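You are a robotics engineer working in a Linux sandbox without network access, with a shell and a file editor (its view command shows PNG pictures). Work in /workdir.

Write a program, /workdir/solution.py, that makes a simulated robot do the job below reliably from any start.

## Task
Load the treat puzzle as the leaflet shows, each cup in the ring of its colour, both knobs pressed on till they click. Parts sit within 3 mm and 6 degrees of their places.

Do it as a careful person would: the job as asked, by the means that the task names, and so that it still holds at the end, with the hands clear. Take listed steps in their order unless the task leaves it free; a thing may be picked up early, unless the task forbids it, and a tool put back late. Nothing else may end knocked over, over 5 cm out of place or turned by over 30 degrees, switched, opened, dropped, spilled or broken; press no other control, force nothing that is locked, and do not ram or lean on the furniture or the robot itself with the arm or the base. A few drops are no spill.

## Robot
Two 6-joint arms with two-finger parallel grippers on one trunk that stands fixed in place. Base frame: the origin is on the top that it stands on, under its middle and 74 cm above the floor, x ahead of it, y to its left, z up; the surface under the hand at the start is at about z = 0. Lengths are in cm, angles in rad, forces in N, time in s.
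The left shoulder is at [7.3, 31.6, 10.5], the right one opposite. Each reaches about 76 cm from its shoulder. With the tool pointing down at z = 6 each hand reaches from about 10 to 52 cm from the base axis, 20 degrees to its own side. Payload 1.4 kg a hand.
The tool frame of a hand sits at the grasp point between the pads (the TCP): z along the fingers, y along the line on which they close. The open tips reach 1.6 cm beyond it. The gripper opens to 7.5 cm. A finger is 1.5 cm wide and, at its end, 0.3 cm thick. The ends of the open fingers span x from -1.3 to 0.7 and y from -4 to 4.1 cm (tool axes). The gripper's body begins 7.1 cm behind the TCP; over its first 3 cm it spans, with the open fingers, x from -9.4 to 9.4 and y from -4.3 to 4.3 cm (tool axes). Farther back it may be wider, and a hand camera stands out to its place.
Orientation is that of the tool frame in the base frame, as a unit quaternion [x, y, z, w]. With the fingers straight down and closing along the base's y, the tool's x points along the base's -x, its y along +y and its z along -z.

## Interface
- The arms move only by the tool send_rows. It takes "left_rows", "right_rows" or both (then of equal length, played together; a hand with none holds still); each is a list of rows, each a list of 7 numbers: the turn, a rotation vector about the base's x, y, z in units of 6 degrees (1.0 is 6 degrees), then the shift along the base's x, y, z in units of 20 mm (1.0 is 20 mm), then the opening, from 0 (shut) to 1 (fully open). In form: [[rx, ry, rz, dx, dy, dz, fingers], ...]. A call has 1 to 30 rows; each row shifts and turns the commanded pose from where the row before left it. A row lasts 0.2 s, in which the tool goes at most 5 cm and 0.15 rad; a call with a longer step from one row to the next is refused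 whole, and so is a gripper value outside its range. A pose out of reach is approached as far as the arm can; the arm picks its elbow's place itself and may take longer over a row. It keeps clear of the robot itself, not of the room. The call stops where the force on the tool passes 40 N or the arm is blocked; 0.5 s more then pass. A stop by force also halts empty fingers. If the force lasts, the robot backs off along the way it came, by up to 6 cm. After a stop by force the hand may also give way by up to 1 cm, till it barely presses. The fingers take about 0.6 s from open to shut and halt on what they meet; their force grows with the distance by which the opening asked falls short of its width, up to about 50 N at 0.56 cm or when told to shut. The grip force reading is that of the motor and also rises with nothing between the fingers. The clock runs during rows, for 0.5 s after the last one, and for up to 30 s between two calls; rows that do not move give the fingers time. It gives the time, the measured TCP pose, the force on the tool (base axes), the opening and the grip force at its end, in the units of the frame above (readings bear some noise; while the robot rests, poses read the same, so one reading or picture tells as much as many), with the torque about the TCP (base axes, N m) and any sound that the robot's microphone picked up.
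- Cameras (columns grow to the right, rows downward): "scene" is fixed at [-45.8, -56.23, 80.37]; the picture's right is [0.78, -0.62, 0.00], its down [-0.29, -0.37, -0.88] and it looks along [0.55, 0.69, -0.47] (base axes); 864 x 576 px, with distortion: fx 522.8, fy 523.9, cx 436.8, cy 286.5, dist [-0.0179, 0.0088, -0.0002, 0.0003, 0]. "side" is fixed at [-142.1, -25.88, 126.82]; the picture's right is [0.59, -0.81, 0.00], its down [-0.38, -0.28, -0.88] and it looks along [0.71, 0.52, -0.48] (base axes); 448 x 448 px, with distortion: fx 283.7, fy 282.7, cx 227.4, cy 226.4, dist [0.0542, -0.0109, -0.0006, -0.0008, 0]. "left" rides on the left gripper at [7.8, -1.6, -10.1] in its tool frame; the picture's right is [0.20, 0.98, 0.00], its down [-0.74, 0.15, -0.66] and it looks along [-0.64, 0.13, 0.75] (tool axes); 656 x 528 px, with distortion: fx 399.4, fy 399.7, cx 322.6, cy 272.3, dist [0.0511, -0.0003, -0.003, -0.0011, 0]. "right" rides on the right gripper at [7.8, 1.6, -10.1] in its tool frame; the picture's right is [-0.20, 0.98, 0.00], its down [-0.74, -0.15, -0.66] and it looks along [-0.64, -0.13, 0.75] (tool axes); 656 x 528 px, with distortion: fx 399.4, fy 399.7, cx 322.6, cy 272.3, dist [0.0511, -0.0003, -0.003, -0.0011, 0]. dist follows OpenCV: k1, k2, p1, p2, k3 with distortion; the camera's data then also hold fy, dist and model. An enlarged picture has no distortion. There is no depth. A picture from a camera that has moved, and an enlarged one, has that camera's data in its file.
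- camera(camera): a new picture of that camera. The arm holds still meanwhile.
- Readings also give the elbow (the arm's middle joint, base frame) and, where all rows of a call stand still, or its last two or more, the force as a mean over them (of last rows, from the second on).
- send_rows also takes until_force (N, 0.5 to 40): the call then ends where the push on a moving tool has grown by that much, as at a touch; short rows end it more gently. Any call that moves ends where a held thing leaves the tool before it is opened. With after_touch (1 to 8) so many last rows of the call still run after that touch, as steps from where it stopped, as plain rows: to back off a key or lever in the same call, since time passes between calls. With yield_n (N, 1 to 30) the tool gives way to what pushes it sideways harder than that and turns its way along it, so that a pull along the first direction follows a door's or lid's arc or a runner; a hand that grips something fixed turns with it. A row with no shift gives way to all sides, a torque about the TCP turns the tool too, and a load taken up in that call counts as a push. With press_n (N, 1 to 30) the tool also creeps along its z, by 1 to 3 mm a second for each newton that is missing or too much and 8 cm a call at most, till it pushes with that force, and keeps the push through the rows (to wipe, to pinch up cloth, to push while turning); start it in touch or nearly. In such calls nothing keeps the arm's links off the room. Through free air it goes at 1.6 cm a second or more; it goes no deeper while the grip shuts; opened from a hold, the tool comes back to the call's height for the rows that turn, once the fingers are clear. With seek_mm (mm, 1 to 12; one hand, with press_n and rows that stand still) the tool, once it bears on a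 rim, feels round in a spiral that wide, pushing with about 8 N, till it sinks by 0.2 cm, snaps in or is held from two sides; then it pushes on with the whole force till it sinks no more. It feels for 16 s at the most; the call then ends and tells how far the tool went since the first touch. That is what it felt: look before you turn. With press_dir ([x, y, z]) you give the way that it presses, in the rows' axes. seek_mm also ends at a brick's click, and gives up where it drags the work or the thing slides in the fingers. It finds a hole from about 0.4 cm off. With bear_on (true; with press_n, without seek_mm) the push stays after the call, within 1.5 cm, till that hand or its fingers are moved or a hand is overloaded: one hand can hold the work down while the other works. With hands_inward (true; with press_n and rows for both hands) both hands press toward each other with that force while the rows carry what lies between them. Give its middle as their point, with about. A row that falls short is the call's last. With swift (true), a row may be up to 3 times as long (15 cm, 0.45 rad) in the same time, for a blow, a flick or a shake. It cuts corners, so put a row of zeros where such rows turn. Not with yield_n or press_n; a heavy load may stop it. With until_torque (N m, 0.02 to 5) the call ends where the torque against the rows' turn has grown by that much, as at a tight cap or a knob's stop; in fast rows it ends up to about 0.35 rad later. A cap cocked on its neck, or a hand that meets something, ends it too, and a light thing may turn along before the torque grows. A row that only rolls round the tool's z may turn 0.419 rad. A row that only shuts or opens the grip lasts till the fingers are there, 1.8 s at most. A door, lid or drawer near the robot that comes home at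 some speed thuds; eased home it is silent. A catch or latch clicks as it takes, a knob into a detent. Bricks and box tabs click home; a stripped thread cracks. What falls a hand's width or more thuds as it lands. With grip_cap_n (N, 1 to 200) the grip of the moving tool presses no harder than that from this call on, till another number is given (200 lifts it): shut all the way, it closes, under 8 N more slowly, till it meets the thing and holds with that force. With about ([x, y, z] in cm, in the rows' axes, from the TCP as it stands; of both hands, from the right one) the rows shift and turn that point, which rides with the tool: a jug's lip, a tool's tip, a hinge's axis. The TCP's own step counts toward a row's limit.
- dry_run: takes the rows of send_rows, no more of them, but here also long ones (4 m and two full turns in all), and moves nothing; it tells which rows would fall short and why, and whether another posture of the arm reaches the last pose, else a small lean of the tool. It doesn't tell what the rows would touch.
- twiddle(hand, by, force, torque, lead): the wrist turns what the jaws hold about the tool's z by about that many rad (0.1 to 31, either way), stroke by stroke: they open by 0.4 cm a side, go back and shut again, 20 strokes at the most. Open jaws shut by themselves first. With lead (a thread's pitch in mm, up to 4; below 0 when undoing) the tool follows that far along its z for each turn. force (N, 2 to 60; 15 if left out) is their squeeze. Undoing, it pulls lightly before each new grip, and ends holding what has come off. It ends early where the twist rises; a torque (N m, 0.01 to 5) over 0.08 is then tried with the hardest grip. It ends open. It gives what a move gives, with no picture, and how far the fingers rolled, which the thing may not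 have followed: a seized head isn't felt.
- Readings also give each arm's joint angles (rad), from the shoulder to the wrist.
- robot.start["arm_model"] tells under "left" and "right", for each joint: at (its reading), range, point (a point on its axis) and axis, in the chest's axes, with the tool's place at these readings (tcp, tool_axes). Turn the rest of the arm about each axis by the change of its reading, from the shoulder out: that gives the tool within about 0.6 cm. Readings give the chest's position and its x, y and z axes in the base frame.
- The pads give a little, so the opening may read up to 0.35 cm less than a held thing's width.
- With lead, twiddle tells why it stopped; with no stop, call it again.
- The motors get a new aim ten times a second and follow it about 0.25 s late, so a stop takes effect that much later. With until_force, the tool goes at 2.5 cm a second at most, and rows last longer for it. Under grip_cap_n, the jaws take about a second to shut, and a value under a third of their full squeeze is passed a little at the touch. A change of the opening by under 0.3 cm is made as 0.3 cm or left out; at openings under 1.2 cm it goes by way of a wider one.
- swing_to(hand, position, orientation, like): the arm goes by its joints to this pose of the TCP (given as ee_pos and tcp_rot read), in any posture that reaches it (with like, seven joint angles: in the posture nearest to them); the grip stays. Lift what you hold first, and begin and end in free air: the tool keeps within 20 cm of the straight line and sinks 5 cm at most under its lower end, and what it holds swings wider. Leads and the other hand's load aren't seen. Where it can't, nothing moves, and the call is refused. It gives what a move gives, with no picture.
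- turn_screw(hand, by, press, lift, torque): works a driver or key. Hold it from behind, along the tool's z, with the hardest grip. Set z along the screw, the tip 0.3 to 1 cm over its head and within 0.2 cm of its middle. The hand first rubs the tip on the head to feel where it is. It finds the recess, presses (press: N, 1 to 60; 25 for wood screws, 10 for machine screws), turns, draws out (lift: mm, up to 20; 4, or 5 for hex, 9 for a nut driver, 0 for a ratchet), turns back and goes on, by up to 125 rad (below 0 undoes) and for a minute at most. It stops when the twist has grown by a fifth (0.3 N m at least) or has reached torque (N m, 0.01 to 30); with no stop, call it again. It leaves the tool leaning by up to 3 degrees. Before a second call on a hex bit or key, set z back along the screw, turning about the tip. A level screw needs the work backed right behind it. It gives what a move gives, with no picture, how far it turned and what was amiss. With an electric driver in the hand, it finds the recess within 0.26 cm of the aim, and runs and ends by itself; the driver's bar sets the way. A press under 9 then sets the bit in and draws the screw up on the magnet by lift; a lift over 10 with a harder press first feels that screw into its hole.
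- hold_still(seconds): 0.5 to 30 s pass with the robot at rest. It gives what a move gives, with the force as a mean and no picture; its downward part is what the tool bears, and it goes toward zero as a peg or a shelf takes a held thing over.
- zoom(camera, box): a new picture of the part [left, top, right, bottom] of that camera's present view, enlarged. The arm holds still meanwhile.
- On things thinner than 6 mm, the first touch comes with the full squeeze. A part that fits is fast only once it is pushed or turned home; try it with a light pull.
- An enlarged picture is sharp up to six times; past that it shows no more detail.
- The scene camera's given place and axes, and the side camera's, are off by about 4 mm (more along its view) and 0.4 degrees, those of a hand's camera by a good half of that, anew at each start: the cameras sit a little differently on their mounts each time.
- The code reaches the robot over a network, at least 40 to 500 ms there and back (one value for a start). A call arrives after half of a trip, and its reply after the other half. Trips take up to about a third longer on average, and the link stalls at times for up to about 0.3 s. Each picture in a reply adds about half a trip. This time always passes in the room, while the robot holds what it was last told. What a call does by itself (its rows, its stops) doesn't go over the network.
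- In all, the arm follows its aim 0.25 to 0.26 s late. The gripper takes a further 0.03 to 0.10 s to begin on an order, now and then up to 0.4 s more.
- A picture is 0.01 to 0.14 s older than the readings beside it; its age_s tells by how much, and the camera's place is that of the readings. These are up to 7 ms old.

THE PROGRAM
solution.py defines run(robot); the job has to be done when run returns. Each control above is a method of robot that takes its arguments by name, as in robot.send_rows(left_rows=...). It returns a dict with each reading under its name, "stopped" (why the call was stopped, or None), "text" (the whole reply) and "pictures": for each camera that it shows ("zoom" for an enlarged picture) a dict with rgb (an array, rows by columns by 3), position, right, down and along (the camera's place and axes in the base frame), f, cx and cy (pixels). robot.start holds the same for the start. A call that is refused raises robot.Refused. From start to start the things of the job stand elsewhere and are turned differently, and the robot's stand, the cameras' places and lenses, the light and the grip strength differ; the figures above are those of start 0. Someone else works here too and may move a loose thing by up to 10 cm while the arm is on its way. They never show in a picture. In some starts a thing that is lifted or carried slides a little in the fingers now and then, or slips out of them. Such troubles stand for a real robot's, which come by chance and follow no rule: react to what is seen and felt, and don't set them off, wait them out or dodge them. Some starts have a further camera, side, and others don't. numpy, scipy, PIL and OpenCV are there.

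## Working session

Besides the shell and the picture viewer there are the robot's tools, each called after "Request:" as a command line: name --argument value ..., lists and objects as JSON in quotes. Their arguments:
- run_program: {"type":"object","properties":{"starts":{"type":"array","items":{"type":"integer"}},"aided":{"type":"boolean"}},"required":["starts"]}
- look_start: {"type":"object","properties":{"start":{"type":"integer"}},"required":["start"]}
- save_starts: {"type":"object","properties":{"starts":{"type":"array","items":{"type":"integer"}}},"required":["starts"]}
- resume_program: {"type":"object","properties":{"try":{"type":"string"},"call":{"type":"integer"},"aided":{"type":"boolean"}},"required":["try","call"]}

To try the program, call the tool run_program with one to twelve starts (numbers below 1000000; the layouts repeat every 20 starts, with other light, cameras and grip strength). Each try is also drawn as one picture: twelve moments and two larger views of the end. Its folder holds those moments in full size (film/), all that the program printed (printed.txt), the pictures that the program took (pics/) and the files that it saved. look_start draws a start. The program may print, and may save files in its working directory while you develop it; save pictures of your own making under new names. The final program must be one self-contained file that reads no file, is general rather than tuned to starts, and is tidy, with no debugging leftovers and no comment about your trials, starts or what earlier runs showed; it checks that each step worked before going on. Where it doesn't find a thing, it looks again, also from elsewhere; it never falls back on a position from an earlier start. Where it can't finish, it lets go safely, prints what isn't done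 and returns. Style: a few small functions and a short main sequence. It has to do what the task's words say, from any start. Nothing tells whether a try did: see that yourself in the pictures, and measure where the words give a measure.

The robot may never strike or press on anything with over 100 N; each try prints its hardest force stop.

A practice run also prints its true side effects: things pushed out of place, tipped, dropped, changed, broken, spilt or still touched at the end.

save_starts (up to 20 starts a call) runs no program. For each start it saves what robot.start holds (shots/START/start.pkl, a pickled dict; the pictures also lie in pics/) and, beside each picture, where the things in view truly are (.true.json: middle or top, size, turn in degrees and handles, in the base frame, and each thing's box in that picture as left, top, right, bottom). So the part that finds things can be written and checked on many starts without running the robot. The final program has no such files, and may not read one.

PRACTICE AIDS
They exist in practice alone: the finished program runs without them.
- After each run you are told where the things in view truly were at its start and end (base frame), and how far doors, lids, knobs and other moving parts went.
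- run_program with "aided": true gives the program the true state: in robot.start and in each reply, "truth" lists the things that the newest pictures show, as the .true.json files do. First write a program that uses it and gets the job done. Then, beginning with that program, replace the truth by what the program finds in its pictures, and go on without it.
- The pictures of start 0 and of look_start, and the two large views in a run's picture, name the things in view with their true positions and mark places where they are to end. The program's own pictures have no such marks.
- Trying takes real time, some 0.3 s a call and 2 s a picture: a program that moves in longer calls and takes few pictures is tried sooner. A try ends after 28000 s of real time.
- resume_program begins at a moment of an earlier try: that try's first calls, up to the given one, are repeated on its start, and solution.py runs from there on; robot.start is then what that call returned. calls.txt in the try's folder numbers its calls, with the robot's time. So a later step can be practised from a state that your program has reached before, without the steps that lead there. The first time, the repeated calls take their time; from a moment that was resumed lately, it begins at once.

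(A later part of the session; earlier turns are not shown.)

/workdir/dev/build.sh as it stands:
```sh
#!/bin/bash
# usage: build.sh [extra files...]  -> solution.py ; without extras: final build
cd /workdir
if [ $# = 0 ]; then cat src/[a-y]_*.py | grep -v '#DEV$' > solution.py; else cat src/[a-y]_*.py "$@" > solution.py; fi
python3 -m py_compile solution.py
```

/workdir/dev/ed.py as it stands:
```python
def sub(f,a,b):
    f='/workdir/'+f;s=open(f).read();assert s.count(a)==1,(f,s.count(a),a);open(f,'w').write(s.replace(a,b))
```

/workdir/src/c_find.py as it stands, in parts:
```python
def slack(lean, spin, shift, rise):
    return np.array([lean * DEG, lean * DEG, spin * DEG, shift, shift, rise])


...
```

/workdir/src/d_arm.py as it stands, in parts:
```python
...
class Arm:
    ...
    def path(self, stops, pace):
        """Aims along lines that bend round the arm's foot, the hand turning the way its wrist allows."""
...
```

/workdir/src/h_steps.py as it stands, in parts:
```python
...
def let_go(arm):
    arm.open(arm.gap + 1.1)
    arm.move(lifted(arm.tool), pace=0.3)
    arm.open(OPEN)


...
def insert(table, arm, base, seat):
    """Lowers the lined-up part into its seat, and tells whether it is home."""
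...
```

```bash
cd /workdir && cat src/e_table.py src/f_plan.py
```

```text
# ---------------------------------------------------------------- what lies where

@dataclass(eq=False)
class Thing:
    kind: Kind
    pose: np.ndarray

    @property
    def middle(self):
        return apply(self.pose, self.kind.height / 2 * UP)

    @property
    def fallen(self):
        return self.pose[2, 2] < np.cos(35 * DEG)

    def points(self):
        return apply(self.pose, mesh_of(self.kind))

    def pieces(self):
        """Its points in convex groups."""
        along = mesh_of(self.kind)[:, 0]
        groups = (abs(along) <= BONE_NECK, along >= BONE_NECK, along <= -BONE_NECK)
        return [self.points()[group] for group in groups if group.any()]

    def pillars(self):
        """Upright cylinders (x, y, radius, top) that together cover it."""
        discs = [(0, 0, self.kind.width / 2)]
        if self.kind is BONE:
            discs = ([(x, 0, BONE_SHAFT) for x in range(-8, 9, 2)]
                     + [(x, y, 1.8) for x in (-9.3, 9.3) for y in (-1.6, 1.6)])
        top = self.points()[:, 2].max()
        return [(*apply(self.pose, (x, y, self.kind.height / 2))[:2], radius, top) for x, y, radius in discs]


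def rings(base, colours=RINGS):
    return [Thing(RING, base @ pose((*RINGS[colour], PLATE_TOP))) for colour in colours if colour in RINGS]


def off_ring(view, kind, base):
    """The view without the ring of a cup's own colour, against which its edge does not show."""
    return view.without(rings(base, [kind.colour]))


class Table:
    """What the cameras have shown so far."""

    def __init__(self):
        self.base, self.done = None, 0      # the base's pose, and how many steps are done
        self.base_lost = True
        self.middle = np.array([WORK_FRONT - 10, 0.0, 0.0])
        self.loose, self.vacated = [], []   # parts still to fit, and parts as they stood when taken
        self.failures = []                  # the tool's poses at setbacks
        self.unseen = self.grid(13)         # the places that the present round of searching has left

    def fitted(self, base):
        return [Thing(kind, base @ pose(seat)) for kind, seat in STEPS[:self.done]]

    def of_kind(self, kind, near=None, within=2.5):
        return [thing for thing in self.loose
                if thing.kind is kind and (near is None or apart(thing.middle, near) < within)]

    def grid(self, step):
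        """Places all over the work area, apart from those where the robot stands."""
        places = [np.array([x, y, 2.0]) for x in np.arange(50, 0, -step)
                  for y in self.middle[1] + step * np.arange(-(42 // step), 42 // step + 1)]
        return [place for place in places if all(apart(place, foot) > 7 for foot in (*FOOT.values(), 0))]

    def on_base(self, thing):
        return (abs(apply(inv(self.base), thing.middle)[:2]) < PLATE_HALF).all()

    def match_base(self, view, guess, slack, reach):
        """Matches the base as it looks with the parts fitted so far."""
        fitted = self.fitted(np.eye(4))
        pillars = np.reshape([pillar for thing in fitted for pillar in thing.pillars()], (-1, 4))

        def outline(eye):
            covered = any(thing.kind is BONE for thing in fitted)
            return [(colour, points[(seen := in_sight(points, eye, pillars))], tangents[seen])
                    for colour, points, tangents in base_outline(eye) + (cover_outline(eye) if covered else [])]
        return view.match(outline, guess, slack, reach)

    def note_base(self, arm, view):
        """The base's pose as this picture shows it, or None."""
        if np.sum(view.mask("teal") * view.clear) < 3000:
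            return None
        matches = []
        for guess, least in [(guess_base(view), 80)] + [(self.base, 45)] * (self.base is not None):
            match = self.match_base(view, guess, slack(3, 3, 1, 1), 45)
            say("   base", match.hits, round(float(match.share), 2))  #DEV
            matches += [match] * int(match.hits > least and match.share > 0.55)
        if not matches:
            return None
        best = max(matches, key=lambda match: match.hits)
        if best.hits > 180 or (best.hits > 110 and not arm.sightings):
            arm.learn_level(best.pose)
        base = view.correct(arm.tool) @ best.pose
        if self.base is None:
            self.middle = base[:3, 3]
            self.unseen = self.grid(13)
        self.base, self.base_lost = pose((*base[:2, 3], 0), turn(heading(base[:, 0]) * UP)), False
        return base

    def loose_in(self, view, base):
        """The parts in a picture that are not fitted yet; one may have dropped into the next seat."""
        kind, seat = STEPS[self.done]
        expected = [Thing(kind, base @ pose(seat)), *self.of_kind(BONE)]
        matches = [(off_ring(view, thing.kind, base).match(outline_of(thing.kind), thing.pose, slack(3, 3, 1, 1), 32),
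                    thing.kind) for thing in expected]
        matches = [(match, kind) for match, kind in matches if match.share > 0.55]
        for kind in KINDS[KINDS.index(kind):]:
            matches += [(match, kind) for match in find(view, off_ring(view, kind, base), kind)]
        seen = []
        for match, kind in sorted(matches, key=lambda pair: -pair[0].share):
            thing = Thing(kind, match.pose)
            distance = norm(thing.middle - view.camera[:3, 3])
            known = seen + [other for other in self.fitted(base) if other.kind is kind]
            if (match.hits > (20 if kind in CUPS and self.on_base(thing) else 36)
                    and -1.5 < thing.middle[2] < 8 and distance < 40
                    and all(norm(thing.middle - other.middle) > 0.06 * distance for other in known)):
                seen.append(thing)
        return seen

    def note(self, arm, view):
        """Takes in all that a picture shows, and gives the base's pose in it, or None."""
        base = self.note_base(arm, view)
        if self.base is None:
            return None
        seen = self.loose_in(view, self.base if base is None else base)

        def outdated(old):
            return (any(new.kind is old.kind and (old.kind in (BONE, *CUPS) or apart(new.middle, old.middle) < 2.5)
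                        for new in seen)
                    or old.kind is not BONE and view.shows(old.middle))

        self.loose = [old for old in self.loose if not outdated(old)] + seen
        self.unseen = [place for place in self.unseen if not view.shows(place)]
        say("   seen", arm.hand, " ".join(f"{t.kind.name[:4]}{t.pose[:3, 3].round(1)}" + (f"L{t.pose[2, 2]:.2f}" * int(t.pose[2, 2] < .99)) for t in seen))  #DEV
        return base

    def pillars(self, but=None):
        """All that the hand could run into, as upright cylinders (x, y, radius, top)."""
        rim = np.array([(1, 1, 0), (-1, 1, 0), (-1, -1, 0), (1, -1, 0), (1, 1, 0)]) * (np.r_[PLATE_HALF, 0] - 2)
        discs = [(place, 2, PLATE_TOP) for place in polyline("", rim, 40)[1]]
        discs += [((x, 0, 0), POST_RADIUS, POST_TOP) for x in (-POST_X, POST_X)]
        things = self.loose + self.fitted(self.base) + rings(self.base)
        return np.array([(*apply(self.base, place)[:2], radius, top) for place, radius, top in discs]
                        + [pillar for thing in things if thing is not but for pillar in thing.pillars()])

    def spots_for(self, thing):
        """Free, level poses in which it can be put down: where parts as wide have stood."""
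        stood = self.vacated + [thing] * (thing.kind is BONE and not self.on_base(thing))
        spots = [old.pose @ pose((along, 0, 0)) for old in stood if old.kind.width > thing.kind.width - 0.3
                 for along in ((-6, -3, 0, 3, 6) if old.kind is BONE else (0,))]
        return [spot for spot in spots[:5 if thing.kind is BONE else 10]
                if clearance(Thing(thing.kind, spot).points(), self.pillars(but=thing)) > 0.7]


# ---------------------------------------------------------------- choosing a grip

@dataclass
class Carry:
    """A way to move a thing: the tool's poses to take it and to put it, as (cost, pose), the best first."""
    thing: Thing
    arm: Arm
    takes: list
    puts: list
    extra: float
    direct: bool = True     # to its seat

    @property
    def cost(self):
        return self.takes[0][0] + self.puts[0][0] + self.extra


@cache
def gripper_points(opening):
    """Points all over the fingers and the underside of the gripper's body, in tool axes."""
    points = [(x, y, -7.1) for x in np.linspace(-9.4, 9.4, 15) for y in np.linspace(-4.3, 4.3, 7)]
    for z in np.linspace(-6, TIP, 12):
        edge, thickness = -0.62 - 0.88 * (TIP - z), np.interp(z, FINGER[:3, 2], FINGER[:3, 1])
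        points += [(edge + k * (0.7 - edge), side * (opening / 2 + k * thickness), z)
                   for k in np.linspace(0, 1, 6) for side in (-1, 1)]
    return np.array(points)


def clearance(points, pillars):
    aside = norm(points[:, None, :2] - pillars[:, :2], axis=2) - pillars[:, 2]
    return np.maximum(aside, 2 * (points[:, None, 2] - pillars[:, 3])).min()


def awkwardness(arm, tool, kind, pillars):
    """How near a pose comes to the joints' limits, to other things and to unknown ground beyond them."""
    room = min(arm.leeway(tool), arm.leeway(shifted(tool, 4.5 * UP)))
    points = apply(tool, gripper_points(kind.opening))
    if room < 0.04 or points[:, 2].min() < -1.5:
        return np.inf
    pillars = pillars[norm(pillars[:, :2] - apply(tool, TIP * UP)[:2], axis=1) > 1]
    beyond = (points[:, 0] - 0.6 * points[:, 2]).max() - max(pillars[:, 0].max(), tool[0, 3], WORK_FRONT)
    return (10 * max(1.2 - clearance(points, pillars), 0) ** 2 + 30 * max(0.35 - room, 0) ** 2
            + 0.3 * max(beyond - 1, 0) + 0.15 * abs(joints_at(arm.hand, tool)[5]))


def rated(table, arm, thing, tools, facing=None):
    """The tool poses that are in reach, as (cost, pose), the best first."""
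    options, pillars = [], table.pillars(but=thing)
    for tool in tools:
        cost = awkwardness(arm, tool, thing.kind, pillars)
        cost += sum(apart(old[:3, 3], tool[:3, 3]) < 3 and norm(turn_between(old, tool)) < 0.3
                    for old in table.failures)
        if facing is not None:
            cost += 0.04 * (facing - tool[:3, 3])[:2] @ tool[:2, 0]
        if cost < np.inf:
            options.append((cost, tool))
    return sorted(options, key=lambda option: option[0])


def all_round(frame, grip, kind):
    return [frame @ pose(rotation=turn(spin * DEG * UP)) @ grip for spin in range(0, 360, 180 if kind is BONE else 15)]


def pads_at(place, bearing, tilt):
    return pose(place, hand_turn(bearing, tilt)) @ pose((PAD - TIP) * UP)


def carries(table, arms, thing, goal):
    """The ways to take a standing thing to a goal."""
    kind, tilts = thing.kind, np.array([0, -8, -16, -24, -31, 8, 16]) * DEG
    offsets = (-3.7, -5.2, 0, 3) if kind is BONE else (0,)      # at the first, the camera sees both holes
    for arm, tilt, offset in product(arms, tilts, offsets):
        grip = pads_at((offset, 0, kind.tips + PAD + 0.55 * abs(tilt)), 0, tilt)
        takes = rated(table, arm, thing, all_round(thing.pose, grip, kind))
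        puts = takes and rated(table, arm, thing, all_round(goal, grip, kind), table.base[:3, 3])
        if puts:
            yield Carry(thing, arm, takes, puts, 10 * tilt ** 2 + 0.1 * abs(offset - offsets[0]))


def relays(table, arms, thing, goal):
    """The ways to put a thing down where it can be taken on to its goal."""
    for spot in table.spots_for(thing):
        onward = [carry.cost for carry in carries(table, arms, Thing(thing.kind, spot), goal)]
        if onward and apart(spot[:3, 3], thing.middle) > 2:
            for carry in carries(table, arms, thing, spot):
                yield replace(carry, extra=carry.extra + min(onward) + 1, direct=False)


def rightings(table, arms, thing):
    """The ways to tip a fallen thing back: the hand takes it leaning one way and puts it leaning the other."""
    spots = table.spots_for(thing)[-3:]
    if not table.on_base(thing):
        spots.append(pose((*thing.middle[:2], thing.points()[:, 2].min())))
    for arm, bearing, side, tilt in product(arms, np.arange(0, 360, 15) * DEG, (1, -1), (35, 20, 0)):
        axis = turn(-bearing * UP) @ thing.pose[:3, 2]
        if abs(axis[1]) < 0.14 and side * axis[0] > -0.2:
            take = pads_at(thing.middle + 0.1 * UP, bearing, side * tilt * DEG)
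            put = pads_at((0, 0, 0), 0, -side * 35 * DEG)
            put = shifted(put, -apply(put @ inv(take), thing.points())[:, 2].min() * UP)
            takes = rated(table, arm, thing, [take])
            puts = takes and rated(table, arm, thing, [tool for spot in spots
                                                        for tool in all_round(spot, put, thing.kind)[::2]])
            if puts:
                yield Carry(thing, arm, takes, puts, (35 - tilt) / 5, direct=False)
```

```bash
cd /workdir && cat src/g_look.py src/h_steps.py dev/hooks.py
```

```text
# ---------------------------------------------------------------- looking round

class Stuck(Exception):
    """The job cannot be finished."""


class Bench:
    """Both arms and what they know of the table."""

    def __init__(self, robot):
        self.arms, self.table = {hand: Arm(robot, hand) for hand in FOOT}, Table()
        self.arm = self.arms["left"]        # the one at work

    def rest(self, hand):
        arm, bearing = self.arms[hand], np.sign(FOOT[hand][1]) * 35 * DEG
        tool = pose(FOOT[hand] + turn(bearing * UP) @ (22, 0, LOOKOUT_HEIGHT), hand_turn(bearing))
        if norm((tool - arm.tool)[:3, 3]) > 3:
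            arm.travel(tool)

    def use(self, hand):
        """Gives an arm, with the other one out of its way."""
        self.rest("left" if hand == "right" else "right")
        self.arm = self.arms[hand]
        return self.arm


def lookouts(table, arm, place, aside):
    """Poses over the work area from which a hand's camera sees a place."""
    for distance, angle, tilt in product((4, 12, 20), (0, 0.6, -0.6, 1.2, -1.2), (0, -15 * DEG)):
        bearing = heading(place - FOOT[arm.hand]) + aside + angle
        spot = (*place[:2], LOOKOUT_HEIGHT) - turn(bearing * UP) @ (distance, 0, 0)
        tool = pose(spot, hand_turn(bearing, tilt))
        if (13 < spot[0] < WORK_FRONT and abs(spot - table.middle)[1] < 36 and apart(spot, FOOT[arm.hand]) > 17
                and (distance > 4 or not tilt) and arm.leeway(tool) > 0.06):
            yield tool


def look_at(bench, place, aside=0.0, hands=tuple(FOOT)):
    for hand in sorted(hands, key=lambda hand: apart(place, FOOT[hand])):
        for tool in islice(lookouts(bench.table, bench.arms[hand], place, aside), 5):
            arm = bench.use(hand)
            if arm.can_pass(tool):
                arm.travel(tool, OPEN)
                say("LOOK", hand, place[:2], tool[:2, 3])  #DEV
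                return bench.table.note(arm, arm.look())


def search(bench, name, found, near):
    """Looks over the table from near to far, and again from other sides, till found() holds."""
    table, asides = bench.table, [0.0, 0.0, 0.5, -0.5]
    while not found():
        if not table.unseen:
            table.unseen, asides = table.grid(6), asides[1:]
            if not asides:
                raise Stuck(f"no {name} found")
        place = table.unseen.pop(np.argmin([apart(place, near) for place in table.unseen]))
        look_at(bench, place, asides[0])


def find_base(bench):
    """Finds the base, and shows it to each hand so that both know which way is level."""
    table = bench.table
    search(bench, "base", lambda: not table.base_lost, table.middle)
    for hand, aside in product(FOOT, (0, 0.4, -0.4)):
        if not bench.arms[hand].sightings:
            look_at(bench, table.base[:3, 3], aside, [hand])


# ---------------------------------------------------------------- taking and putting down

def choose(bench, options):
    """The best carry that the arm can really go, with the tool's poses to take and to put."""
    def first(rated_tools, passes):
        return next((tool for cost, tool in rated_tools[:10] if cost < rated_tools[0][0] + 4 and passes(tool)), None)

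    for carry in sorted(options, key=lambda carry: carry.cost)[:10]:
        arm = bench.use(carry.arm.hand)
        here = first(carry.takes, lambda tool: arm.can_pass(*down_to(tool)))
        if here is not None:
            there = first(carry.puts, lambda tool: arm.can_pass(lifted(here), *down_to(tool)))
            if there is not None:
                say("PLAN", carry.thing.kind.name, carry.direct, arm.hand, round(carry.cost, 1), "tilt", round(np.arcsin(here[2, 0]) / DEG), here[:3, 3], round(heading(-here[:, 0]) / DEG), there[:3, 3], round(heading(-there[:, 0]) / DEG))  #DEV
                return carry, here, there


def down_to(tool):
    """The way down to a pose, and on by as much as the cameras may shift it toward the robot."""
    return lifted(tool), tool, shifted(tool, (-0.5, 0, -0.3))


def spun_like(frame, like, kind):
    """The same pose of a part, turned about its own axis till its y runs as the other's does."""
    spin = heading(frame[:3, :3].T @ like[:3, 1]) - np.pi / 2
    return frame @ pose(rotation=turn((np.round(spin / np.pi) * np.pi if kind is BONE else spin) * UP))


def hover(table, arm, thing, tool):
    """Goes over a thing and looks at it again, as it may have been moved."""
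    arm.travel(tool, thing.kind.opening)
    table.note(arm, arm.look())
    if thing in table.loose:
        table.loose.remove(thing)
    near = table.of_kind(thing.kind, thing.middle)
    if not near:
        raise Setback(f"the {thing.kind.name} is not where it was seen")
    return min(near, key=lambda other: apart(other.middle, thing.middle))


def take(table, arm, thing, tool):
    kind, grip = thing.kind, inv(spun_like(thing.pose, tool, thing.kind)) @ tool
    planned = awkwardness(arm, tool, kind, table.pillars(but=thing))
    thing = hover(table, arm, thing, tool)
    thing.pose = spun_like(thing.pose, tool, kind)
    if (awkwardness(arm, thing.pose @ grip, kind, table.pillars(but=thing)) > planned + 3
            or norm(turn_between(tool, thing.pose @ grip)) > 15 * DEG):
        raise Setback(f"the {kind.name} needs another grip")
    for height in (kind.height - kind.tips + 0.9, 0.3):
        arm.settle(shifted(thing.pose @ grip, height * UP), within=0.15)
        match = off_ring(arm.look(), kind, table.base).match(outline_of(kind), thing.pose, slack(0.5, 1, 0.4, 0.4))
        say("   pick", 10 * (match.pose - thing.pose)[:3, 3], match.hits, round(match.share, 2))  #DEV
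        if match.share < 0.45:
            raise Setback(f"the {kind.name} has moved")
        thing.pose = match.pose
    arm.settle(thing.pose @ grip, within=0.1, tries=2)
    arm.shut(kind.squeeze)
    say("   shut", 10 * (arm.tool - thing.pose @ grip)[:3, 3], arm.gap)  #DEV
    if abs(arm.gap - kind.width) > 0.6:
        raise Setback(f"the fingers missed the {kind.name}")
    held = inv(arm.tool) @ thing.pose
    squared = pose(held[:3, 3] * (1, 0, 1), turn(swing(held[:3, 1], np.eye(3)[1])) @ held[:3, :3])
    arm.held, arm.parking = Thing(kind, squared), arm.tool
    table.loose.remove(thing)
    if not (thing.fallen or table.on_base(thing)):
        table.vacated.append(thing)
    arm.move(shifted(arm.tool, UP), pace=0.2)


def put_down(arm):
    """Lowers the held part till it stands: at its parking place, or as near to it as the arm gets."""
    with suppress(Setback):
        arm.travel(arm.parking)
        arm.settle(shifted(arm.parking, 0.8 * UP), within=0.3)
    if arm.held:
        with suppress(Setback):
            arm.lower(shifted(arm.tool, (TIP - arm.tool[2, 3]) * UP))


def let_go(arm):
    arm.open(arm.gap + 1.1)
    arm.move(lifted(arm.tool), pace=0.3)
    arm.open(OPEN)


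# ---------------------------------------------------------------- fitting a part

def in_hand(arm):
    if not arm.held:
        raise Setback("the part has slipped")
    return Thing(arm.held.kind, arm.tool @ arm.held.pose)


def survey(table, arm, seat):
    """From over the seat, measures how the part lies in the fingers, and gives the base's pose."""
    view, part, expected = arm.look(), in_hand(arm), apply(table.base, seat)
    kept = view.match(outline_of(part.kind), part.pose, slack(0.3, 0.5, 0.05, 0.05), 5)
    slid = view.match(outline_of(part.kind), part.pose, np.array([DEG, 8 * DEG, DEG, 0.5, 0.05, 0.7]), 32)
    best = slid if slid.share > 0.5 and slid.hits > 1.4 * kept.hits + 3 else kept
    say("   held", 10 * (inv(part.pose) @ best.pose)[:3, 3], turn_vector((inv(part.pose) @ best.pose)[:3, :3]) / DEG, kept.hits, slid.hits, round(best.share, 2), "SLID" * (best is slid))  #DEV
    if best.share < 0.3:
        raise Setback(f"the {part.kind.name} has turned in the fingers")
    arm.held.pose = inv(view.tool) @ best.pose
    base = table.note(arm, view.without([in_hand(arm)]))
    table.base_lost = base is None
    if table.base_lost or apart(apply(base, seat), expected) > 3:
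        raise Setback("the base is not where it was seen")
    if table.of_kind(part.kind, apply(base, seat)):
        raise Setback(f"a {part.kind.name} is in the way")
    return base


def sight(table, view, base, part, doubt=1):
    """The base's pose in a picture from close by."""
    match = table.match_base(view.without([part]), base, doubt * slack(0.5, 0.7, 0.4, 0.4), 20)
    say("   sight", match.hits, round(match.share, 2), 10 * (match.pose - base)[:3, 3])  #DEV
    if match.hits < 25 or match.share < 0.4:
        raise Setback("the base has moved")
    return match.pose


def offset(part, goal):
    """The part's pose in the frame of its goal."""
    return inv(spun_like(goal, part.pose, part.kind)) @ part.pose


def tool_for(arm, goal):
    """The tool's pose that brings the held part to the goal."""
    return spun_like(goal, arm.tool, arm.held.kind) @ inv(arm.held.pose)


def line_up(table, arm, base, seat):
    """Brings the held part right over its seat, just clear of the rim or post."""
    over = pose(seat + (arm.held.kind.entry + 0.3) * UP)
    arm.settle(tool_for(arm, base @ shifted(over, 0.3 * UP)), within=0.15)
    for attempt in range(8):
        base = sight(table, arm.look(), base, in_hand(arm))
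        truth_check(in_hand(arm), base)  #DEV
        miss = offset(in_hand(arm), base @ over)[:3, 3]
        say("   miss", 10 * miss)  #DEV
        if norm(miss * (1, 1, 0.2)) < 0.08 + 0.01 * attempt:
            return base
        arm.settle(tool_for(arm, base @ over), within=0.06)
    raise Setback(f"the {arm.held.kind.name} does not line up")


def insert(table, arm, base, seat):
    """Lowers the lined-up part into its seat, and tells whether it is home."""
    kind, goal = arm.held.kind, base @ pose(seat)
    arm.clicked = False
    arm.lower(tool_for(arm, goal))
    if kind.profile is not TREAT_PROFILE and offset(in_hand(arm), goal)[2, 3] > 0.6 * kind.entry:
        arm.press([10], seek_mm=5)
    if kind is KNOB:
        arm.press([12, 16, 20, 24, 27, 30, 30, 30])
        if not arm.clicked and offset(in_hand(arm), goal)[2, 3] < 0.4:
            raise Stuck("the knob is down but has not clicked")
        return arm.clicked
    miss = offset(in_hand(arm), sight(table, arm.look(), base, in_hand(arm)) @ pose(seat))[:3, 3]
    say("   seated?", 10 * miss)  #DEV
    return norm(miss[:2]) < 0.3 and miss[2] < 0.15 + 0.25 * min(kind.entry, 1)


def confirm(table, arm, kind, seat):
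    """Sees that the part has stayed in its seat."""
    view = arm.look()
    base = sight(table, view, table.base, Thing(kind, table.base @ pose(seat)), 3)
    match = off_ring(view, kind, base).match(outline_of(kind), base @ pose(seat), slack(0.5, 1, 0.3, 0.03), 8)
    say("RESULT", kind.name, 10 * (inv(base @ pose(seat)) @ match.pose)[:3, 3], match.hits, round(match.share, 2))  #DEV
    truth_check(Thing(kind, match.pose), base)  #DEV
    if match.share < 0.4 or apart(match.pose[:3, 3], apply(base, seat)) > 0.4:
        raise Setback(f"the {kind.name} has not stayed in its seat")


def fit(table, arm, seat, tool):
    kind = arm.held.kind
    for _ in range(2):
        arm.travel(tool)
        base = line_up(table, arm, survey(table, arm, seat), seat)
        if insert(table, arm, base, seat):
            let_go(arm)
            return None if kind is KNOB else confirm(table, arm, kind, seat)
    raise Setback(f"the {kind.name} does not go in")


# ---------------------------------------------------------------- the job

def clear_hand(arm):
    """Puts back what the hand still holds, and lifts it clear."""
    if arm.held:
        put_down(arm)
    let_go(arm)


def attempt(bench, kind, seat):
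    """Fits a known part and gives True, or else brings one to where it can be fitted from."""
    table, arms, goal = bench.table, bench.arms.values(), bench.table.base @ pose(seat)
    things = [thing for thing in table.of_kind(kind) if table.on_base(thing)] or table.of_kind(kind)
    direct = [carry for thing in things if not thing.fallen for carry in carries(table, arms, thing, goal)]
    detours = (carry for thing in things
               for carry in (rightings(table, arms, thing) if thing.fallen else relays(table, arms, thing, goal)))
    plan = choose(bench, [carry for carry in direct if carry.cost < 3]) or choose(bench, [*direct, *detours])
    if not plan:
        table.loose = [thing for thing in table.loose if thing not in things]
        raise Setback(f"no way to take the {kind.name}")
    carry, here, there = plan
    take(table, carry.arm, carry.thing, here)
    if carry.direct:
        fit(table, carry.arm, seat, there)
    else:
        carry.arm.parking = there
    return carry.direct


def fill(bench, kind, seat):
    """Does one step of the leaflet."""
    table = bench.table
    near = next((old.middle for old in table.vacated if old.kind is kind), None)
    for again in range(ATTEMPTS):
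        try:
            if again:
                clear_hand(bench.arm)
                near = bench.arm.tool[:3, 3]
                table.unseen = table.grid(13)
                table.note(bench.arm, bench.arm.look())
            if table.base_lost:
                find_base(bench)
            search(bench, kind.name, lambda: table.of_kind(kind), table.middle if near is None else near)
            if attempt(bench, kind, seat):
                return
        except (Setback, bench.arm.robot.Refused) as setback:
            say("SETBACK", setback)  #DEV
            print(f"Trying again: {setback}")
            table.failures.append(bench.arm.tool)
    raise Stuck(f"the {kind.name} could not be fitted")


def run(robot):
    robot = _Spy(robot)  #DEV
    bench = Bench(robot)
    try:
        for kind, seat in STEPS:
            fill(bench, kind, seat)
            bench.table.done += 1
        print("The puzzle is loaded.")
    except Stuck as reason:
        print(f"Stopped: {reason}. Not fitted:", ", ".join(kind.name for kind, _ in STEPS[bench.table.done:]))
    for hand, arm in bench.arms.items():
        with suppress(Setback, robot.Refused):
            clear_hand(arm)
            bench.rest(hand)

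# ================= dev hooks
import pickle as _pk, time as _time
np.set_printoptions(precision=1,suppress=True,linewidth=200)
_L=[];_TR={};_T=[0];_N=[0]
def say(*a):
    with open('log.txt','a') as f: print(f'#{_N[0]} {_T[0]:.0f}s',*a,file=f)
class _Spy:
    def __init__(s,r): s._r=r; s.start=r.start; s.Refused=r.Refused; s._tr(r.start)
    def _tr(s,r):
        t=r.get('truth')
        if t: _TR['now']=[x for x in (t['things'] if isinstance(t,dict) else t) if 'yaw' in x]
    def __getattr__(s,n):
        f=getattr(s._r,n)
        def g(**k):
            _N[0]+=1
            try: r=f(**k)
            except s._r.Refused as e: say('REFUSED',n,e); raise
            _T[0]=r.get('t',_T[0]); s._tr(r)
            if n not in('camera','zoom','dry_run'):
                x=[l for l in r['text'].split('\n') if not l.startswith(('t:','left_','right_','chest','left joints','right joints','stops so far'))]
                if x or r['stopped']: say('NOTE',n,[l[:110] for l in x])
            if n=='dry_run' and 'fall short' in r['text']: say('DRY',r['text'][:130])
            return r
        return g
def strain(arm):
    d=(arm.aim-arm.reading)[:3,3]
    if norm(d)>1.5: say('   STRAIN',10*d,arm.force)
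_K=[]
def keep(arm):
    _K.append(dict(n=_N[0],hand=arm.hand,tool=arm.tool,mount=arm.mount,gap=arm.gap,truth=_TR.get('now'),held=arm.held and (arm.held.kind.name,arm.held.pose.copy())));_pk.dump(_K,open('keep.pkl','wb'))
def truth_check(part,base):
    T=_TR.get('now') or []
    b=[t for t in T if t['name']=='puzzle base'];key='hiding' if 'cup' in part.kind.name else part.kind.name
    c=[t for t in T if key in t['name']]
    if b and c:
        B=pose([*b[0]['centre'][:2],0],turn(UP*b[0]['yaw']*DEG));m=apply(inv(base),part.middle)
        t=min(c,key=lambda t:norm(apply(inv(B),t['centre'])-m));say('      truth: est-true mm',10*(m-apply(inv(B),t['centre'])),'tilt',t['tilt'],'base',b[0]['centre'][:2],b[0]['yaw'])
```

```bash
cd /workdir && python3 - <<'E'
import sys; sys.path.insert(0,'dev')
from ed import sub
import inspect; print(inspect.getsource(sub))
E
cat dev/mock.py | head -150
```

```text
def sub(f,a,b):
    f='/workdir/'+f;s=open(f).read();assert s.count(a)==1,(f,s.count(a),a);open(f,'w').write(s.replace(a,b))

"""Kinematic stand-in for the robot, to exercise the program's logic offline."""
from util import *
from t3 import layout
import sys,time,os
RGB=dict(teal=(50,160,155),red=(170,35,35),yellow=(185,160,30),blue=(45,85,160),purple=(120,55,155),liver=(120,75,58),mint=(95,145,60),orange=(215,120,35))
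class Refused(Exception): pass
class Mock:
    Refused=Refused
    def __init__(s,n,trouble=None):
        s.rng=r=np.random.default_rng(n);tb=layout(n%20);s.base,s.things=tb.base,tb.loose;s.trouble=trouble;s.calls=s.pics=0;s.bumps=[]
        bone=tb.of_kind(BONE)[0];s.trays=[shifted(bone.pose,(-7.8,0,-.8)),pose((30,s.base[1,3]+28,0))]
        for k in KINDS:
            while len(tb.of_kind(k))<sum(a is k for a,_ in STEPS):
                p=apply(s.trays[k not in CUPS],(*r.uniform(-9,3,2),.8))
                if clearance(p[None],tb.pillars())>3: s.things.append(Thing(k,pose(p)))
        s.a={h:dict(aim=pose(FOOT[h]+(33.6,0,12.5),hand_turn(0)),gap=7.5,held=None,err=np.r_[r.normal(size=3)*.035],off=np.r_[r.normal(size=2)*.5,-.5]) for h in FOOT}
        for h,a in s.a.items(): a['q']=joints_at(h,a['aim']);a['T']=a['aim']
        s.st=pickle.load(open('/workdir/shots/0/start.pkl','rb'))
        s.mount={h:inv(pose(s.st[h+'_ee_pos'],Rotation.from_quat(s.st[h+'_tcp_rot']).as_matrix()))@campose(s.st['pictures'][h]) for h in FOOT}
        s.start=s.reply();s.start['pictures']={h:s.camera(h)['pictures'][h] for h in FOOT}
    def true(s,h):
        a=s.a[h];T=a['T'];A=turn(UP*heading(T[:3,3]-FOOT[h]));return pose(T[:3,3]+A@a['off'],turn(A@a['err'])@T[:3,:3])
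    def reply(s,stopped=None,text=''):
        r=dict(stopped=stopped,text=text,t=s.calls,pictures={})
        for h,a in s.a.items(): r|={h+'_ee_pos':a['T'][:3,3].round(2),h+'_tcp_rot':Rotation.from_matrix(a['T'][:3,:3]).as_quat().round(3),h+'_finger_gap':a['gap'],h+'_joint angles':[0]*7,h+'_wrist_force':[0,0,a.get('f',0)],h+'_grasp_force':0}
        return r
    def aims(s,k):
        h='left' if 'left_rows' in k else 'right';T=s.a[h]['aim'];assert 0<len(k[h+'_rows'])<=30
        for r in k[h+'_rows']:
            r=np.array(r);assert np.isfinite(r).all();T=pose(T[:3,3]+2*r[3:6],turn(r[:3]*6*DEG)@T[:3,:3]);yield h,T,r
    def ok(s,h,T):
        j=joints_at(h,T);return j[2]>.01 and j[2]<2.81 and (abs(j[3:]-WRIST_MIDDLES)<WRIST_LIMITS+.04).all() and norm(apply(T,gripper_points(7.5))[:,:2],axis=1).min()>4
    def dry_run(s,**k):
        s.calls+=1;return dict(text='every row is in reach' if all(s.ok(h,T) for h,T,_ in s.aims(k)) else 'would fall short')
    def swing_to(s,hand,position,orientation,like):
        s.calls+=1;s.a[hand]['aim']=pose(position,Rotation.from_quat(orientation).as_matrix());s.a[hand]['f']=0;return s.reply()
    def hold_still(s,seconds): return s.reply()
    def floor(s,t,force=0):
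        p=apply(inv(s.base),t.middle)
        if (abs(p[:2])<PLATE_HALF).all():
            for k,seat in STEPS:
                d=apart(p,np.array(seat))
                if k.profile==t.kind.profile and d<1.2: return seat[2]+(k.entry if d>.25 else .25*(k is KNOB and not getattr(t,'home',0)))
            return PLATE_TOP
        return .8*any((abs(apply(inv(T),t.middle)[:2])<12.5).all() for T in s.trays)
    def rest(s,t):
        m=t.middle;z=t.pose[:3,2];goal=UP*np.sign(z[2]) if abs(z[2])>.68 else z*(1,1,0)/norm(z[:2])
        t.pose=pose(m,turn(swing(z,goal))@t.pose[:3,:3])@pose(-t.kind.height/2*UP);t.pose=shifted(t.pose,(s.floor(t)-t.points()[:,2].min())*UP)
    def send_rows(s,**k):
        s.calls+=1;text=''
        if 'seek_mm' in k:
            h='left' if 'left_rows' in k else 'right';a=s.a[h];t=a['held'][0];d=min([(apply(s.base,x)-t.middle)*(1,1,0) for kd,x in STEPS if kd is t.kind],key=norm)
            if norm(d)<.5: a['aim']=a['T']=shifted(a['T'],d-t.kind.entry*UP);a['q']=joints_at(h,a['T']);s.bumps.append(('seek',s.calls,round(norm(d),2)))
        for h,T,r in list(s.aims(k)):
            if norm(r[:3])*6*DEG>.15 or norm(r[3:6])>2.5 or not 0<=r[6]<=1: raise Refused(f'row too long {r}')
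        for h,T,r in list(s.aims(k)):
            a=s.a[h];a['aim']=T;a['f']=0
            if s.ok(h,T):
                q=joints_at(h,pose(T[:3,3].round(1),T[:3,:3]));w=FRICTION*1.3;a['q']=np.clip(a['q'],q-w,q+w);a['T']=tool_at(h,a['q'])
            else: text='hand out of reach';a['aim']=a['T'];s.bumps.append(('reach',s.calls,T[:3,3].round()))
            o=r[6]*7.5
            if a['held']:
                t,G=a['held'];t.pose=s.true(h)@G;d=s.floor(t)-t.points()[:,2].min()
                if t.kind is KNOB and s.floor(t)<4.9 and s.floor(t)>4.5 and max(5*d,k.get('press_n',0))>15: t.home=1;text='heard: snap';d=s.floor(t)-t.points()[:,2].min();a['T']=shifted(a['T'],d*UP);a['f']=max(0,5*d)
                elif d>0: a['T']=shifted(a['T'],d*UP);a['f']=5*d
                t.pose=s.true(h)@G
                if o>t.kind.width: a['held']=None;a['gap']=o;s.rest(t)
            else:
                for t in sorted(s.things,key=lambda t:-t.kind.width):
                    G=inv(s.true(h))@t.pose;m=apply(inv(s.true(h)),t.middle)
                    if o<t.kind.width<a['gap'] and abs(m[0])<(6 if t.kind is BONE else 1.2) and abs(m[1])<(a['gap']-t.kind.width)/2+.2 and apply(s.true(h),TIP*UP)[2]<t.points()[:,2].max()-.2:
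                        G=pose(m*(1,0,1),turn(swing(G[:3,2],G[:3,2]*(1,0,1)/norm(G[[0,2],2])))@G[:3,:3])@pose(-t.kind.height/2*UP);a['held']=(t,G);o=t.kind.width-.1;break
                a['gap']=o
            tb=Table();tb.base=s.base;tb.loose=[t for t in s.things if not(a['held'] and t is a['held'][0])];P=tb.pillars();P=P[P[:,2]!=RING_OUTER]
            if clearance(apply(s.true(h),gripper_points(round(a['gap'],1))),P)<-.25: s.bumps.append(('bump',s.calls,T[:3,3].round()))
            if s.trouble and (x:=s.trouble(s,h)): return s.reply(x,x)
        return s.reply(None,text)
    def camera(s,camera):
        s.calls+=1;s.pics+=1;h=camera;T=s.true(h);C=T@s.mount[h];K=np.array([[400,0,323],[0,400,272],[0,0,1.]]);im=np.full((528*2,656*2,3),175,np.uint8);eye=C[:3,3]
        def poly(P,c,hull=True):
            x=apply(inv(C),P)
            if x[:,2].min()<.5: return
            x=x@K.T;x=np.int32((x[:,:2]/x[:,2:]*2+.5)*16)
            cv2.fillPoly(im,[cv2.convexHull(x) if hull else x],[int(v) for v in c],8,4)
        def slab(F,hx,hy,z,c):
            for i in np.linspace(-1,1,5)[:-1]:
                for j in np.linspace(-1,1,5)[:-1]: poly(apply(F,[((i+a)*hx,(j+b)*hy,k) for a in(0,.5) for b in(0,.5) for k in(0.38,z)]),c)
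        for F in s.trays: slab(F,12.5,12.5,.8,(165,135,85))
        slab(s.base,*PLATE_HALF,1.77,RGB['teal']);L=[]
        for c,(x,y) in RINGS.items():
            sp=spokes(32)
            for i in range(32): L.append((apply(s.base,[(x,y,z)+r*sp[j] for j in(i-1,i) for r in(2.5,2.9) for z in(1.8,2.52)]),RGB[c],True))
        def draw_all(L):
            for P,c,hl in sorted(L,key=lambda l:-norm(l[0].mean(0)-eye)): poly(P,c,hl)
        low=[t for t in s.things if t.kind in(LIVER,MINT) and t.middle[2]<3];draw_all(L+[(t.points(),RGB[t.kind.colour],True) for t in low])
        b=[t for t in s.things if t.kind is BONE][0];on=apart(b.middle,s.base[:3,3])<.5 and b.pose[2,3]<3
        def bone():
            top=np.array([(x,y,0) for x,y in BONE_QUARTER]);top=np.vstack([top,top[::-1]*(-1,1,1)]);top=np.vstack([top,-top])
            for z in np.linspace(0,2.6,6): poly(apply(b.pose,top+z*UP),(200,200,195) if z>2.5 else(135,120,105),False)
            for x in(-8.8,8.8): poly(apply(b.pose,(x,0,2.6)+BONE_HOLE*spokes(20)),(50,45,40))
        if on: bone()
        for x in(-8.8,8.8): poly(apply(s.base,np.vstack([(x,0,z)+.47*spokes(12) for z in(4.4 if on else 1.8,5.5)])),(35,120,118))
        if not on: bone()
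        draw_all([(t.points(),np.array(RGB[t.kind.colour])*(.85 if t.kind in CUPS else 1),True) for t in s.things if t not in low and t is not b])
        for c in finger_corners(s.a[h]['gap']):
            c=c if c[0,2]<-4 else c[::-1];poly(apply(T,np.vstack([c,c[-1]+(-4,0,-4),c[0]+(0,0,-2)])),(45,45,47),False)
        im=cv2.GaussianBlur(cv2.resize(im,(656,528),interpolation=cv2.INTER_AREA),(0,0),.7);C=s.a[h]['T']@s.mount[h];s.last=im
        return dict(text='',pictures={h:dict(rgb=im,f=400,cx=323,cy=272,position=C[:3,3],right=C[:3,0],down=C[:3,1],along=C[:3,2])})
    def result(s):
        return [k.name for k,seat in STEPS if not any(t.kind is k and norm(t.middle-apply(s.base,seat+k.height/2*UP))<.3 and (t.pose[2,2]>.99 or k in(LIVER,MINT) and abs(t.pose[2,2])>.99) for t in s.things)]
S._Spy=lambda r:r;S.truth_check=lambda *a:None
def trial(n,trouble=None):
    m=Mock(n,trouble);t=time.time();f=open(f'/tmp/mock{n}.log','w');S.say=lambda *a:print(f'#{m.calls}',*a,file=f,flush=True)
    def tc(part,base):
        e=apply(inv(base),part.middle);t=min([apply(inv(m.base),t.middle) for t in m.things if t.kind is part.kind],key=lambda t:norm(t-e));S.say('      truth: est-true mm',10*(e-t))
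    S.truth_check=tc;os.system(f'rm -rf /tmp/mp{n};mkdir /tmp/mp{n}');S.keep=lambda a:cv2.imwrite(f'/tmp/mp{n}/{m.calls}.png',m.last[...,::-1])
    S.run(m);b={x[1]:x for x in m.bumps};print(n,'missing',m.result(),'calls',m.calls,'pics',m.pics,'bumps',list(b.values())[:4],f'{time.time()-t:.0f}s',flush=True);return m
if __name__=='__main__':
    np.set_printoptions(precision=1)
    for n in sys.argv[1:]: trial(int(n))
```

```bash
cd /workdir && python3 - <<'E'
import sys; sys.path.insert(0,'dev')
from ed import sub
sub('src/h_steps.py','''            let_go(arm)
            return None if kind''','''            with suppress(Setback):
                let_go(arm)
            return None if kind''')
sub('src/h_steps.py','doubt * slack(0.5, 0.7, 0.4, 0.4), 20)','doubt * slack(0.5, 0.7, 0.3, 0.3), 20)')
E
dev/build.sh dev/hooks.py; cat dev/S.py; cd dev; (python3 mock.py 2 7 > /tmp/m1.txt 2>&1 &) ; python3 mock.py 13 17 ; sleep 5; cat /tmp/m1.txt
```

```text
import glob as _g
exec(''.join(open(f).read() for f in sorted(_g.glob('/workdir/src/[a-y]_*.py'))))
QUIET=[True]
def say(*a):
    if not QUIET[0]: print(*a)
def strain(*a): pass
def keep(*a): pass
Trying again: the base is not where it was seen
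The puzzle is loaded.
13 missing [] calls 503 pics 121 bumps [('seek', 421, np.float64(0.35)), ('seek', 489, np.float64(0.29))] 30s
The puzzle is loaded.
17 missing [] calls 503 pics 119 bumps [('seek', 454, np.float64(0.25))] 33s
Trying again: out of reach
Trying again: out of reach
The puzzle is loaded.
2 missing [] calls 515 pics 118 bumps [('reach', 144, array([13.,  5.,  5.])), ('reach', 372, array([14.,  3., 11.])), ('seek', 467, np.float64(0.42))] 31s
The puzzle is loaded.
7 missing [] calls 534 pics 127 bumps [('seek', 483, np.float64(0.28)), ('seek', 520, np.float64(0.47))] 36s
```

Request:
run_program --starts '[3,7,13,17]' --aided true

```text
start 3: the program ran to its end; ended at 955 s after 645 calls; force stops 0; side effects: none; picture: runs/015_start3/film.png
truly, at the start (base frame, cm): puzzle base middle [30.0, 14.5, 2.9], turned -90.0 degrees; mint treat middle [35.9, 41.3, 1.6], turned 2.0 degrees; liver treat middle [41.2, 35.3, 1.6], turned -122.0 degrees; mint treat middle [43.8, 28.7, 0.8], turned -153.0 degrees; liver treat middle [32.8, 48.7, 1.6], turned 14.0 degrees; mint treat middle [40.8, 41.4, 1.6], turned 145.0 degrees; liver treat middle [32.0, 37.1, 1.6], turned 92.0 degrees; mint treat middle [25.0, 44.7, 1.6], turned 92.0 degrees; hiding cup middle [30.5, -10.9, 2.7], turned -92.0 degrees; hiding cup middle [30.4, -20.9, 2.7], turned -92.0 degrees; hiding cup middle [22.7, -10.6, 2.7], turned -92.0 degrees; hiding cup middle [12.5, -15.8, 1.9], turned 179.0 degrees; bone cover middle [38.7, -16.1, 2.1], turned -92.0 degrees; lock knob middle [30.6, 43.5, 2.1], turned -77.0 degrees; lock knob middle [23.2, 39.8, 2.1], turned -126.0 degrees; treat parts board middle [30.5, 43.0, 0.6], turned -90.0 degrees
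truly, at the end (base frame, cm): puzzle base middle [30.0, 14.5, 2.9], turned -90.0 degrees; mint treat middle [23.3, 19.1, 2.6], turned -44.0 degrees; liver treat middle [30.1, 10.1, 2.6], turned -64.0 degrees; mint treat middle [36.6, 9.9, 2.6], turned -20.0 degrees; liver treat middle [30.1, 14.5, 2.6], turned -63.0 degrees; mint treat middle [36.5, 19.2, 2.6], turned -3.0 degrees; liver treat middle [30.0, 18.9, 2.6], turned 31.0 degrees; mint treat middle [23.5, 9.8, 2.6], turned 47.0 degrees; hiding cup middle [36.5, 19.2, 3.7], turned -64.0 degrees; hiding cup middle [23.3, 19.1, 3.7], turned -46.0 degrees; hiding cup middle [23.3, 9.8, 3.7], turned -4.0 degrees; hiding cup middle [36.5, 9.8, 3.7], turned -4.0 degrees; bone cover middle [30.0, 14.5, 3.1], turned -90.0 degrees; lock knob middle [30.0, 23.3, 5.7], turned 177.0 degrees; lock knob middle [30.0, 5.7, 5.7], turned -98.0 degrees; treat parts board middle [30.5, 43.0, 0.6], turned -90.0 degrees
Trying again: the mint treat has moved
Trying again: something is in the hand's way
The puzzle is loaded.

start 7: the program ran to its end; ended at 1030 s after 636 calls; force stops 0; side effects: none; picture: runs/015_start7/film.png
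truly, at the start (base frame, cm): puzzle base middle [29.3, 15.5, 2.9], turned 9.0 degrees; mint treat middle [35.8, 49.2, 1.6], turned 23.0 degrees; liver treat middle [37.4, 39.8, 1.6], turned 114.0 degrees; mint treat middle [32.6, 32.4, 1.6], turned 6.0 degrees; liver treat middle [31.0, 49.4, 1.6], turned -86.0 degrees; mint treat middle [26.9, 39.0, 1.6], turned -48.0 degrees; liver treat middle [23.0, 44.0, 1.6], turned 15.0 degrees; mint treat middle [37.3, 44.2, 1.6], turned -165.0 degrees; hiding cup middle [27.8, -9.0, 2.7], turned -124.0 degrees; hiding cup middle [31.2, -18.2, 2.7], turned -93.0 degrees; hiding cup middle [11.7, -16.6, 1.9], turned 133.0 degrees; hiding cup middle [14.5, -6.5, 1.9], turned -177.0 degrees; bone cover middle [39.5, -13.6, 2.1], turned -93.0 degrees; lock knob middle [23.6, 49.4, 2.1], turned -86.0 degrees; lock knob middle [26.4, 31.6, 2.1], turned 122.0 degrees; treat parts board middle [31.5, 42.4, 0.6], turned -86.0 degrees
truly, at the end (base frame, cm): puzzle base middle [29.3, 15.5, 2.9], turned 9.0 degrees; mint treat middle [32.8, 22.7, 2.6], turned -121.0 degrees; liver treat middle [24.9, 14.9, 2.6], turned 76.0 degrees; mint treat middle [25.8, 8.2, 2.6], turned 43.0 degrees; liver treat middle [29.2, 15.6, 2.6], turned -138.0 degrees; mint treat middle [34.9, 9.8, 2.6], turned -10.0 degrees; liver treat middle [33.6, 16.1, 2.6], turned -23.0 degrees; mint treat middle [23.8, 21.4, 2.6], turned 127.0 degrees; hiding cup middle [23.8, 21.3, 3.7], turned -117.0 degrees; hiding cup middle [25.7, 8.3, 3.7], turned -57.0 degrees; hiding cup middle [34.9, 9.8, 3.7], turned -25.0 degrees; hiding cup middle [32.8, 22.6, 3.7], turned 160.0 degrees; bone cover middle [29.3, 15.6, 3.1], turned -171.0 degrees; lock knob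 middle [20.6, 14.2, 5.7], turned -123.0 degrees; lock knob middle [38.0, 16.8, 5.7], turned -6.0 degrees; treat parts board middle [31.5, 42.4, 0.6], turned -86.0 degrees
Trying again: the mint treat has slipped
Trying again: the knob has turned in the fingers
The puzzle is loaded.

start 13: the program ran to its end; ended at 941 s after 558 calls; force stops 0; side effects: none; picture: runs/015_start13/film.png
truly, at the start (base frame, cm): puzzle base middle [26.7, 9.8, 2.9], turned -23.0 degrees; mint treat middle [37.5, 45.5, 1.6], turned -90.0 degrees; liver treat middle [38.8, 32.5, 1.6], turned 117.0 degrees; mint treat middle [36.2, 27.6, 1.6], turned -68.0 degrees; liver treat middle [32.5, 46.2, 1.6], turned -33.0 degrees; mint treat middle [30.9, 39.3, 1.6], turned -139.0 degrees; liver treat middle [30.7, 30.2, 1.6], turned -90.0 degrees; mint treat middle [20.7, 40.9, 1.6], turned -67.0 degrees; hiding cup middle [28.3, -11.7, 2.7], turned -86.0 degrees; hiding cup middle [31.1, -23.0, 2.7], turned -13.0 degrees; hiding cup middle [8.9, -10.9, 1.9], turned 11.0 degrees; hiding cup middle [23.9, -23.2, 2.7], turned 113.0 degrees; bone cover middle [39.0, -19.8, 2.1], turned -93.0 degrees; lock knob middle [40.1, 39.1, 2.1], turned 157.0 degrees; lock knob middle [24.8, 31.9, 2.1], turned 18.0 degrees; treat parts board middle [30.5, 38.0, 0.6], turned -90.0 degrees
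truly, at the end (base frame, cm): puzzle base middle [26.7, 9.8, 2.9], turned -23.0 degrees; mint treat middle [25.1, 17.7, 2.6], turned 174.0 degrees; liver treat middle [30.8, 8.2, 2.6], turned 80.0 degrees; mint treat middle [20.0, 5.5, 2.6], turned -60.0 degrees; liver treat middle [26.8, 9.9, 2.6], turned -100.0 degrees; mint treat middle [28.6, 2.1, 2.6], turned -101.0 degrees; liver treat middle [22.7, 11.6, 2.6], turned -127.0 degrees; mint treat middle [33.4, 14.1, 2.6], turned 136.0 degrees; hiding cup middle [25.0, 17.8, 3.7], turned -106.0 degrees; hiding cup middle [19.9, 5.4, 3.7], turned 26.0 degrees; hiding cup middle [28.4, 2.0, 3.7], turned 19.0 degrees; hiding cup middle [33.4, 14.1, 3.7], turned 166.0 degrees; bone cover middle [26.7, 9.8, 3.1], turned -22.0 degrees; lock knob middle [34.9, 6.5, 5.7], turned 106.0 degrees; lock knob middle [18.6, 13.2, 5.7], turned -18.0 degrees; treat parts board middle [30.5, 38.0, 0.6], turned -90.0 degrees
The puzzle is loaded.

start 17: the program ran to its end; ended at 1015 s after 613 calls; force stops 0; side effects: none; picture: runs/015_start17/film.png
truly, at the start (base frame, cm): puzzle base middle [29.3, 15.7, 2.9], turned 5.0 degrees; mint treat middle [32.3, 32.0, 1.6], turned -110.0 degrees; liver treat middle [41.6, 46.2, 1.6], turned 77.0 degrees; mint treat middle [23.0, 42.2, 1.6], turned -100.0 degrees; liver treat middle [36.6, 46.7, 1.6], turned -31.0 degrees; mint treat middle [30.2, 46.3, 1.6], turned -179.0 degrees; liver treat middle [32.6, 37.4, 1.6], turned 71.0 degrees; mint treat middle [37.5, 39.6, 1.6], turned 4.0 degrees; hiding cup middle [30.0, -9.0, 2.7], turned -90.0 degrees; hiding cup middle [24.3, -23.6, 2.7], turned -89.0 degrees; hiding cup middle [22.5, -10.9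, 2.7], turned 58.0 degrees; hiding cup middle [13.7, -15.7, 1.9], turned 19.0 degrees; bone cover middle [38.3, -14.0, 2.1], turned -90.0 degrees; lock knob middle [41.5, 35.1, 2.1], turned -17.0 degrees; lock knob middle [24.2, 35.3, 2.1], turned 131.0 degrees; treat parts board middle [31.4, 42.3, 0.6], turned -84.0 degrees
truly, at the end (base frame, cm): puzzle base middle [29.3, 15.7, 2.9], turned 5.0 degrees; hiding cup middle [24.1, 21.8, 3.7], turned -86.0 degrees; hiding cup middle [25.2, 8.7, 3.7], turned -37.0 degrees; hiding cup middle [34.5, 9.4, 3.7], turned -160.0 degrees; hiding cup middle [33.4, 22.7, 3.7], turned 39.0 degrees; bone cover middle [29.3, 15.6, 3.1], turned 5.0 degrees; lock knob middle [38.1, 16.4, 5.7], turned 135.0 degrees; lock knob middle [20.5, 14.9, 5.7], turned 89.0 degrees; treat parts board middle [31.4, 42.3, 0.6], turned -84.0 degrees; cup parts board middle [30.5, -14.0, 0.6], turned -90.0 degrees; head parts board middle [30.5, -32.5, -19.6], turned -90.0 degrees
Trying again: the liver treat does not go in
The puzzle is loaded.
```

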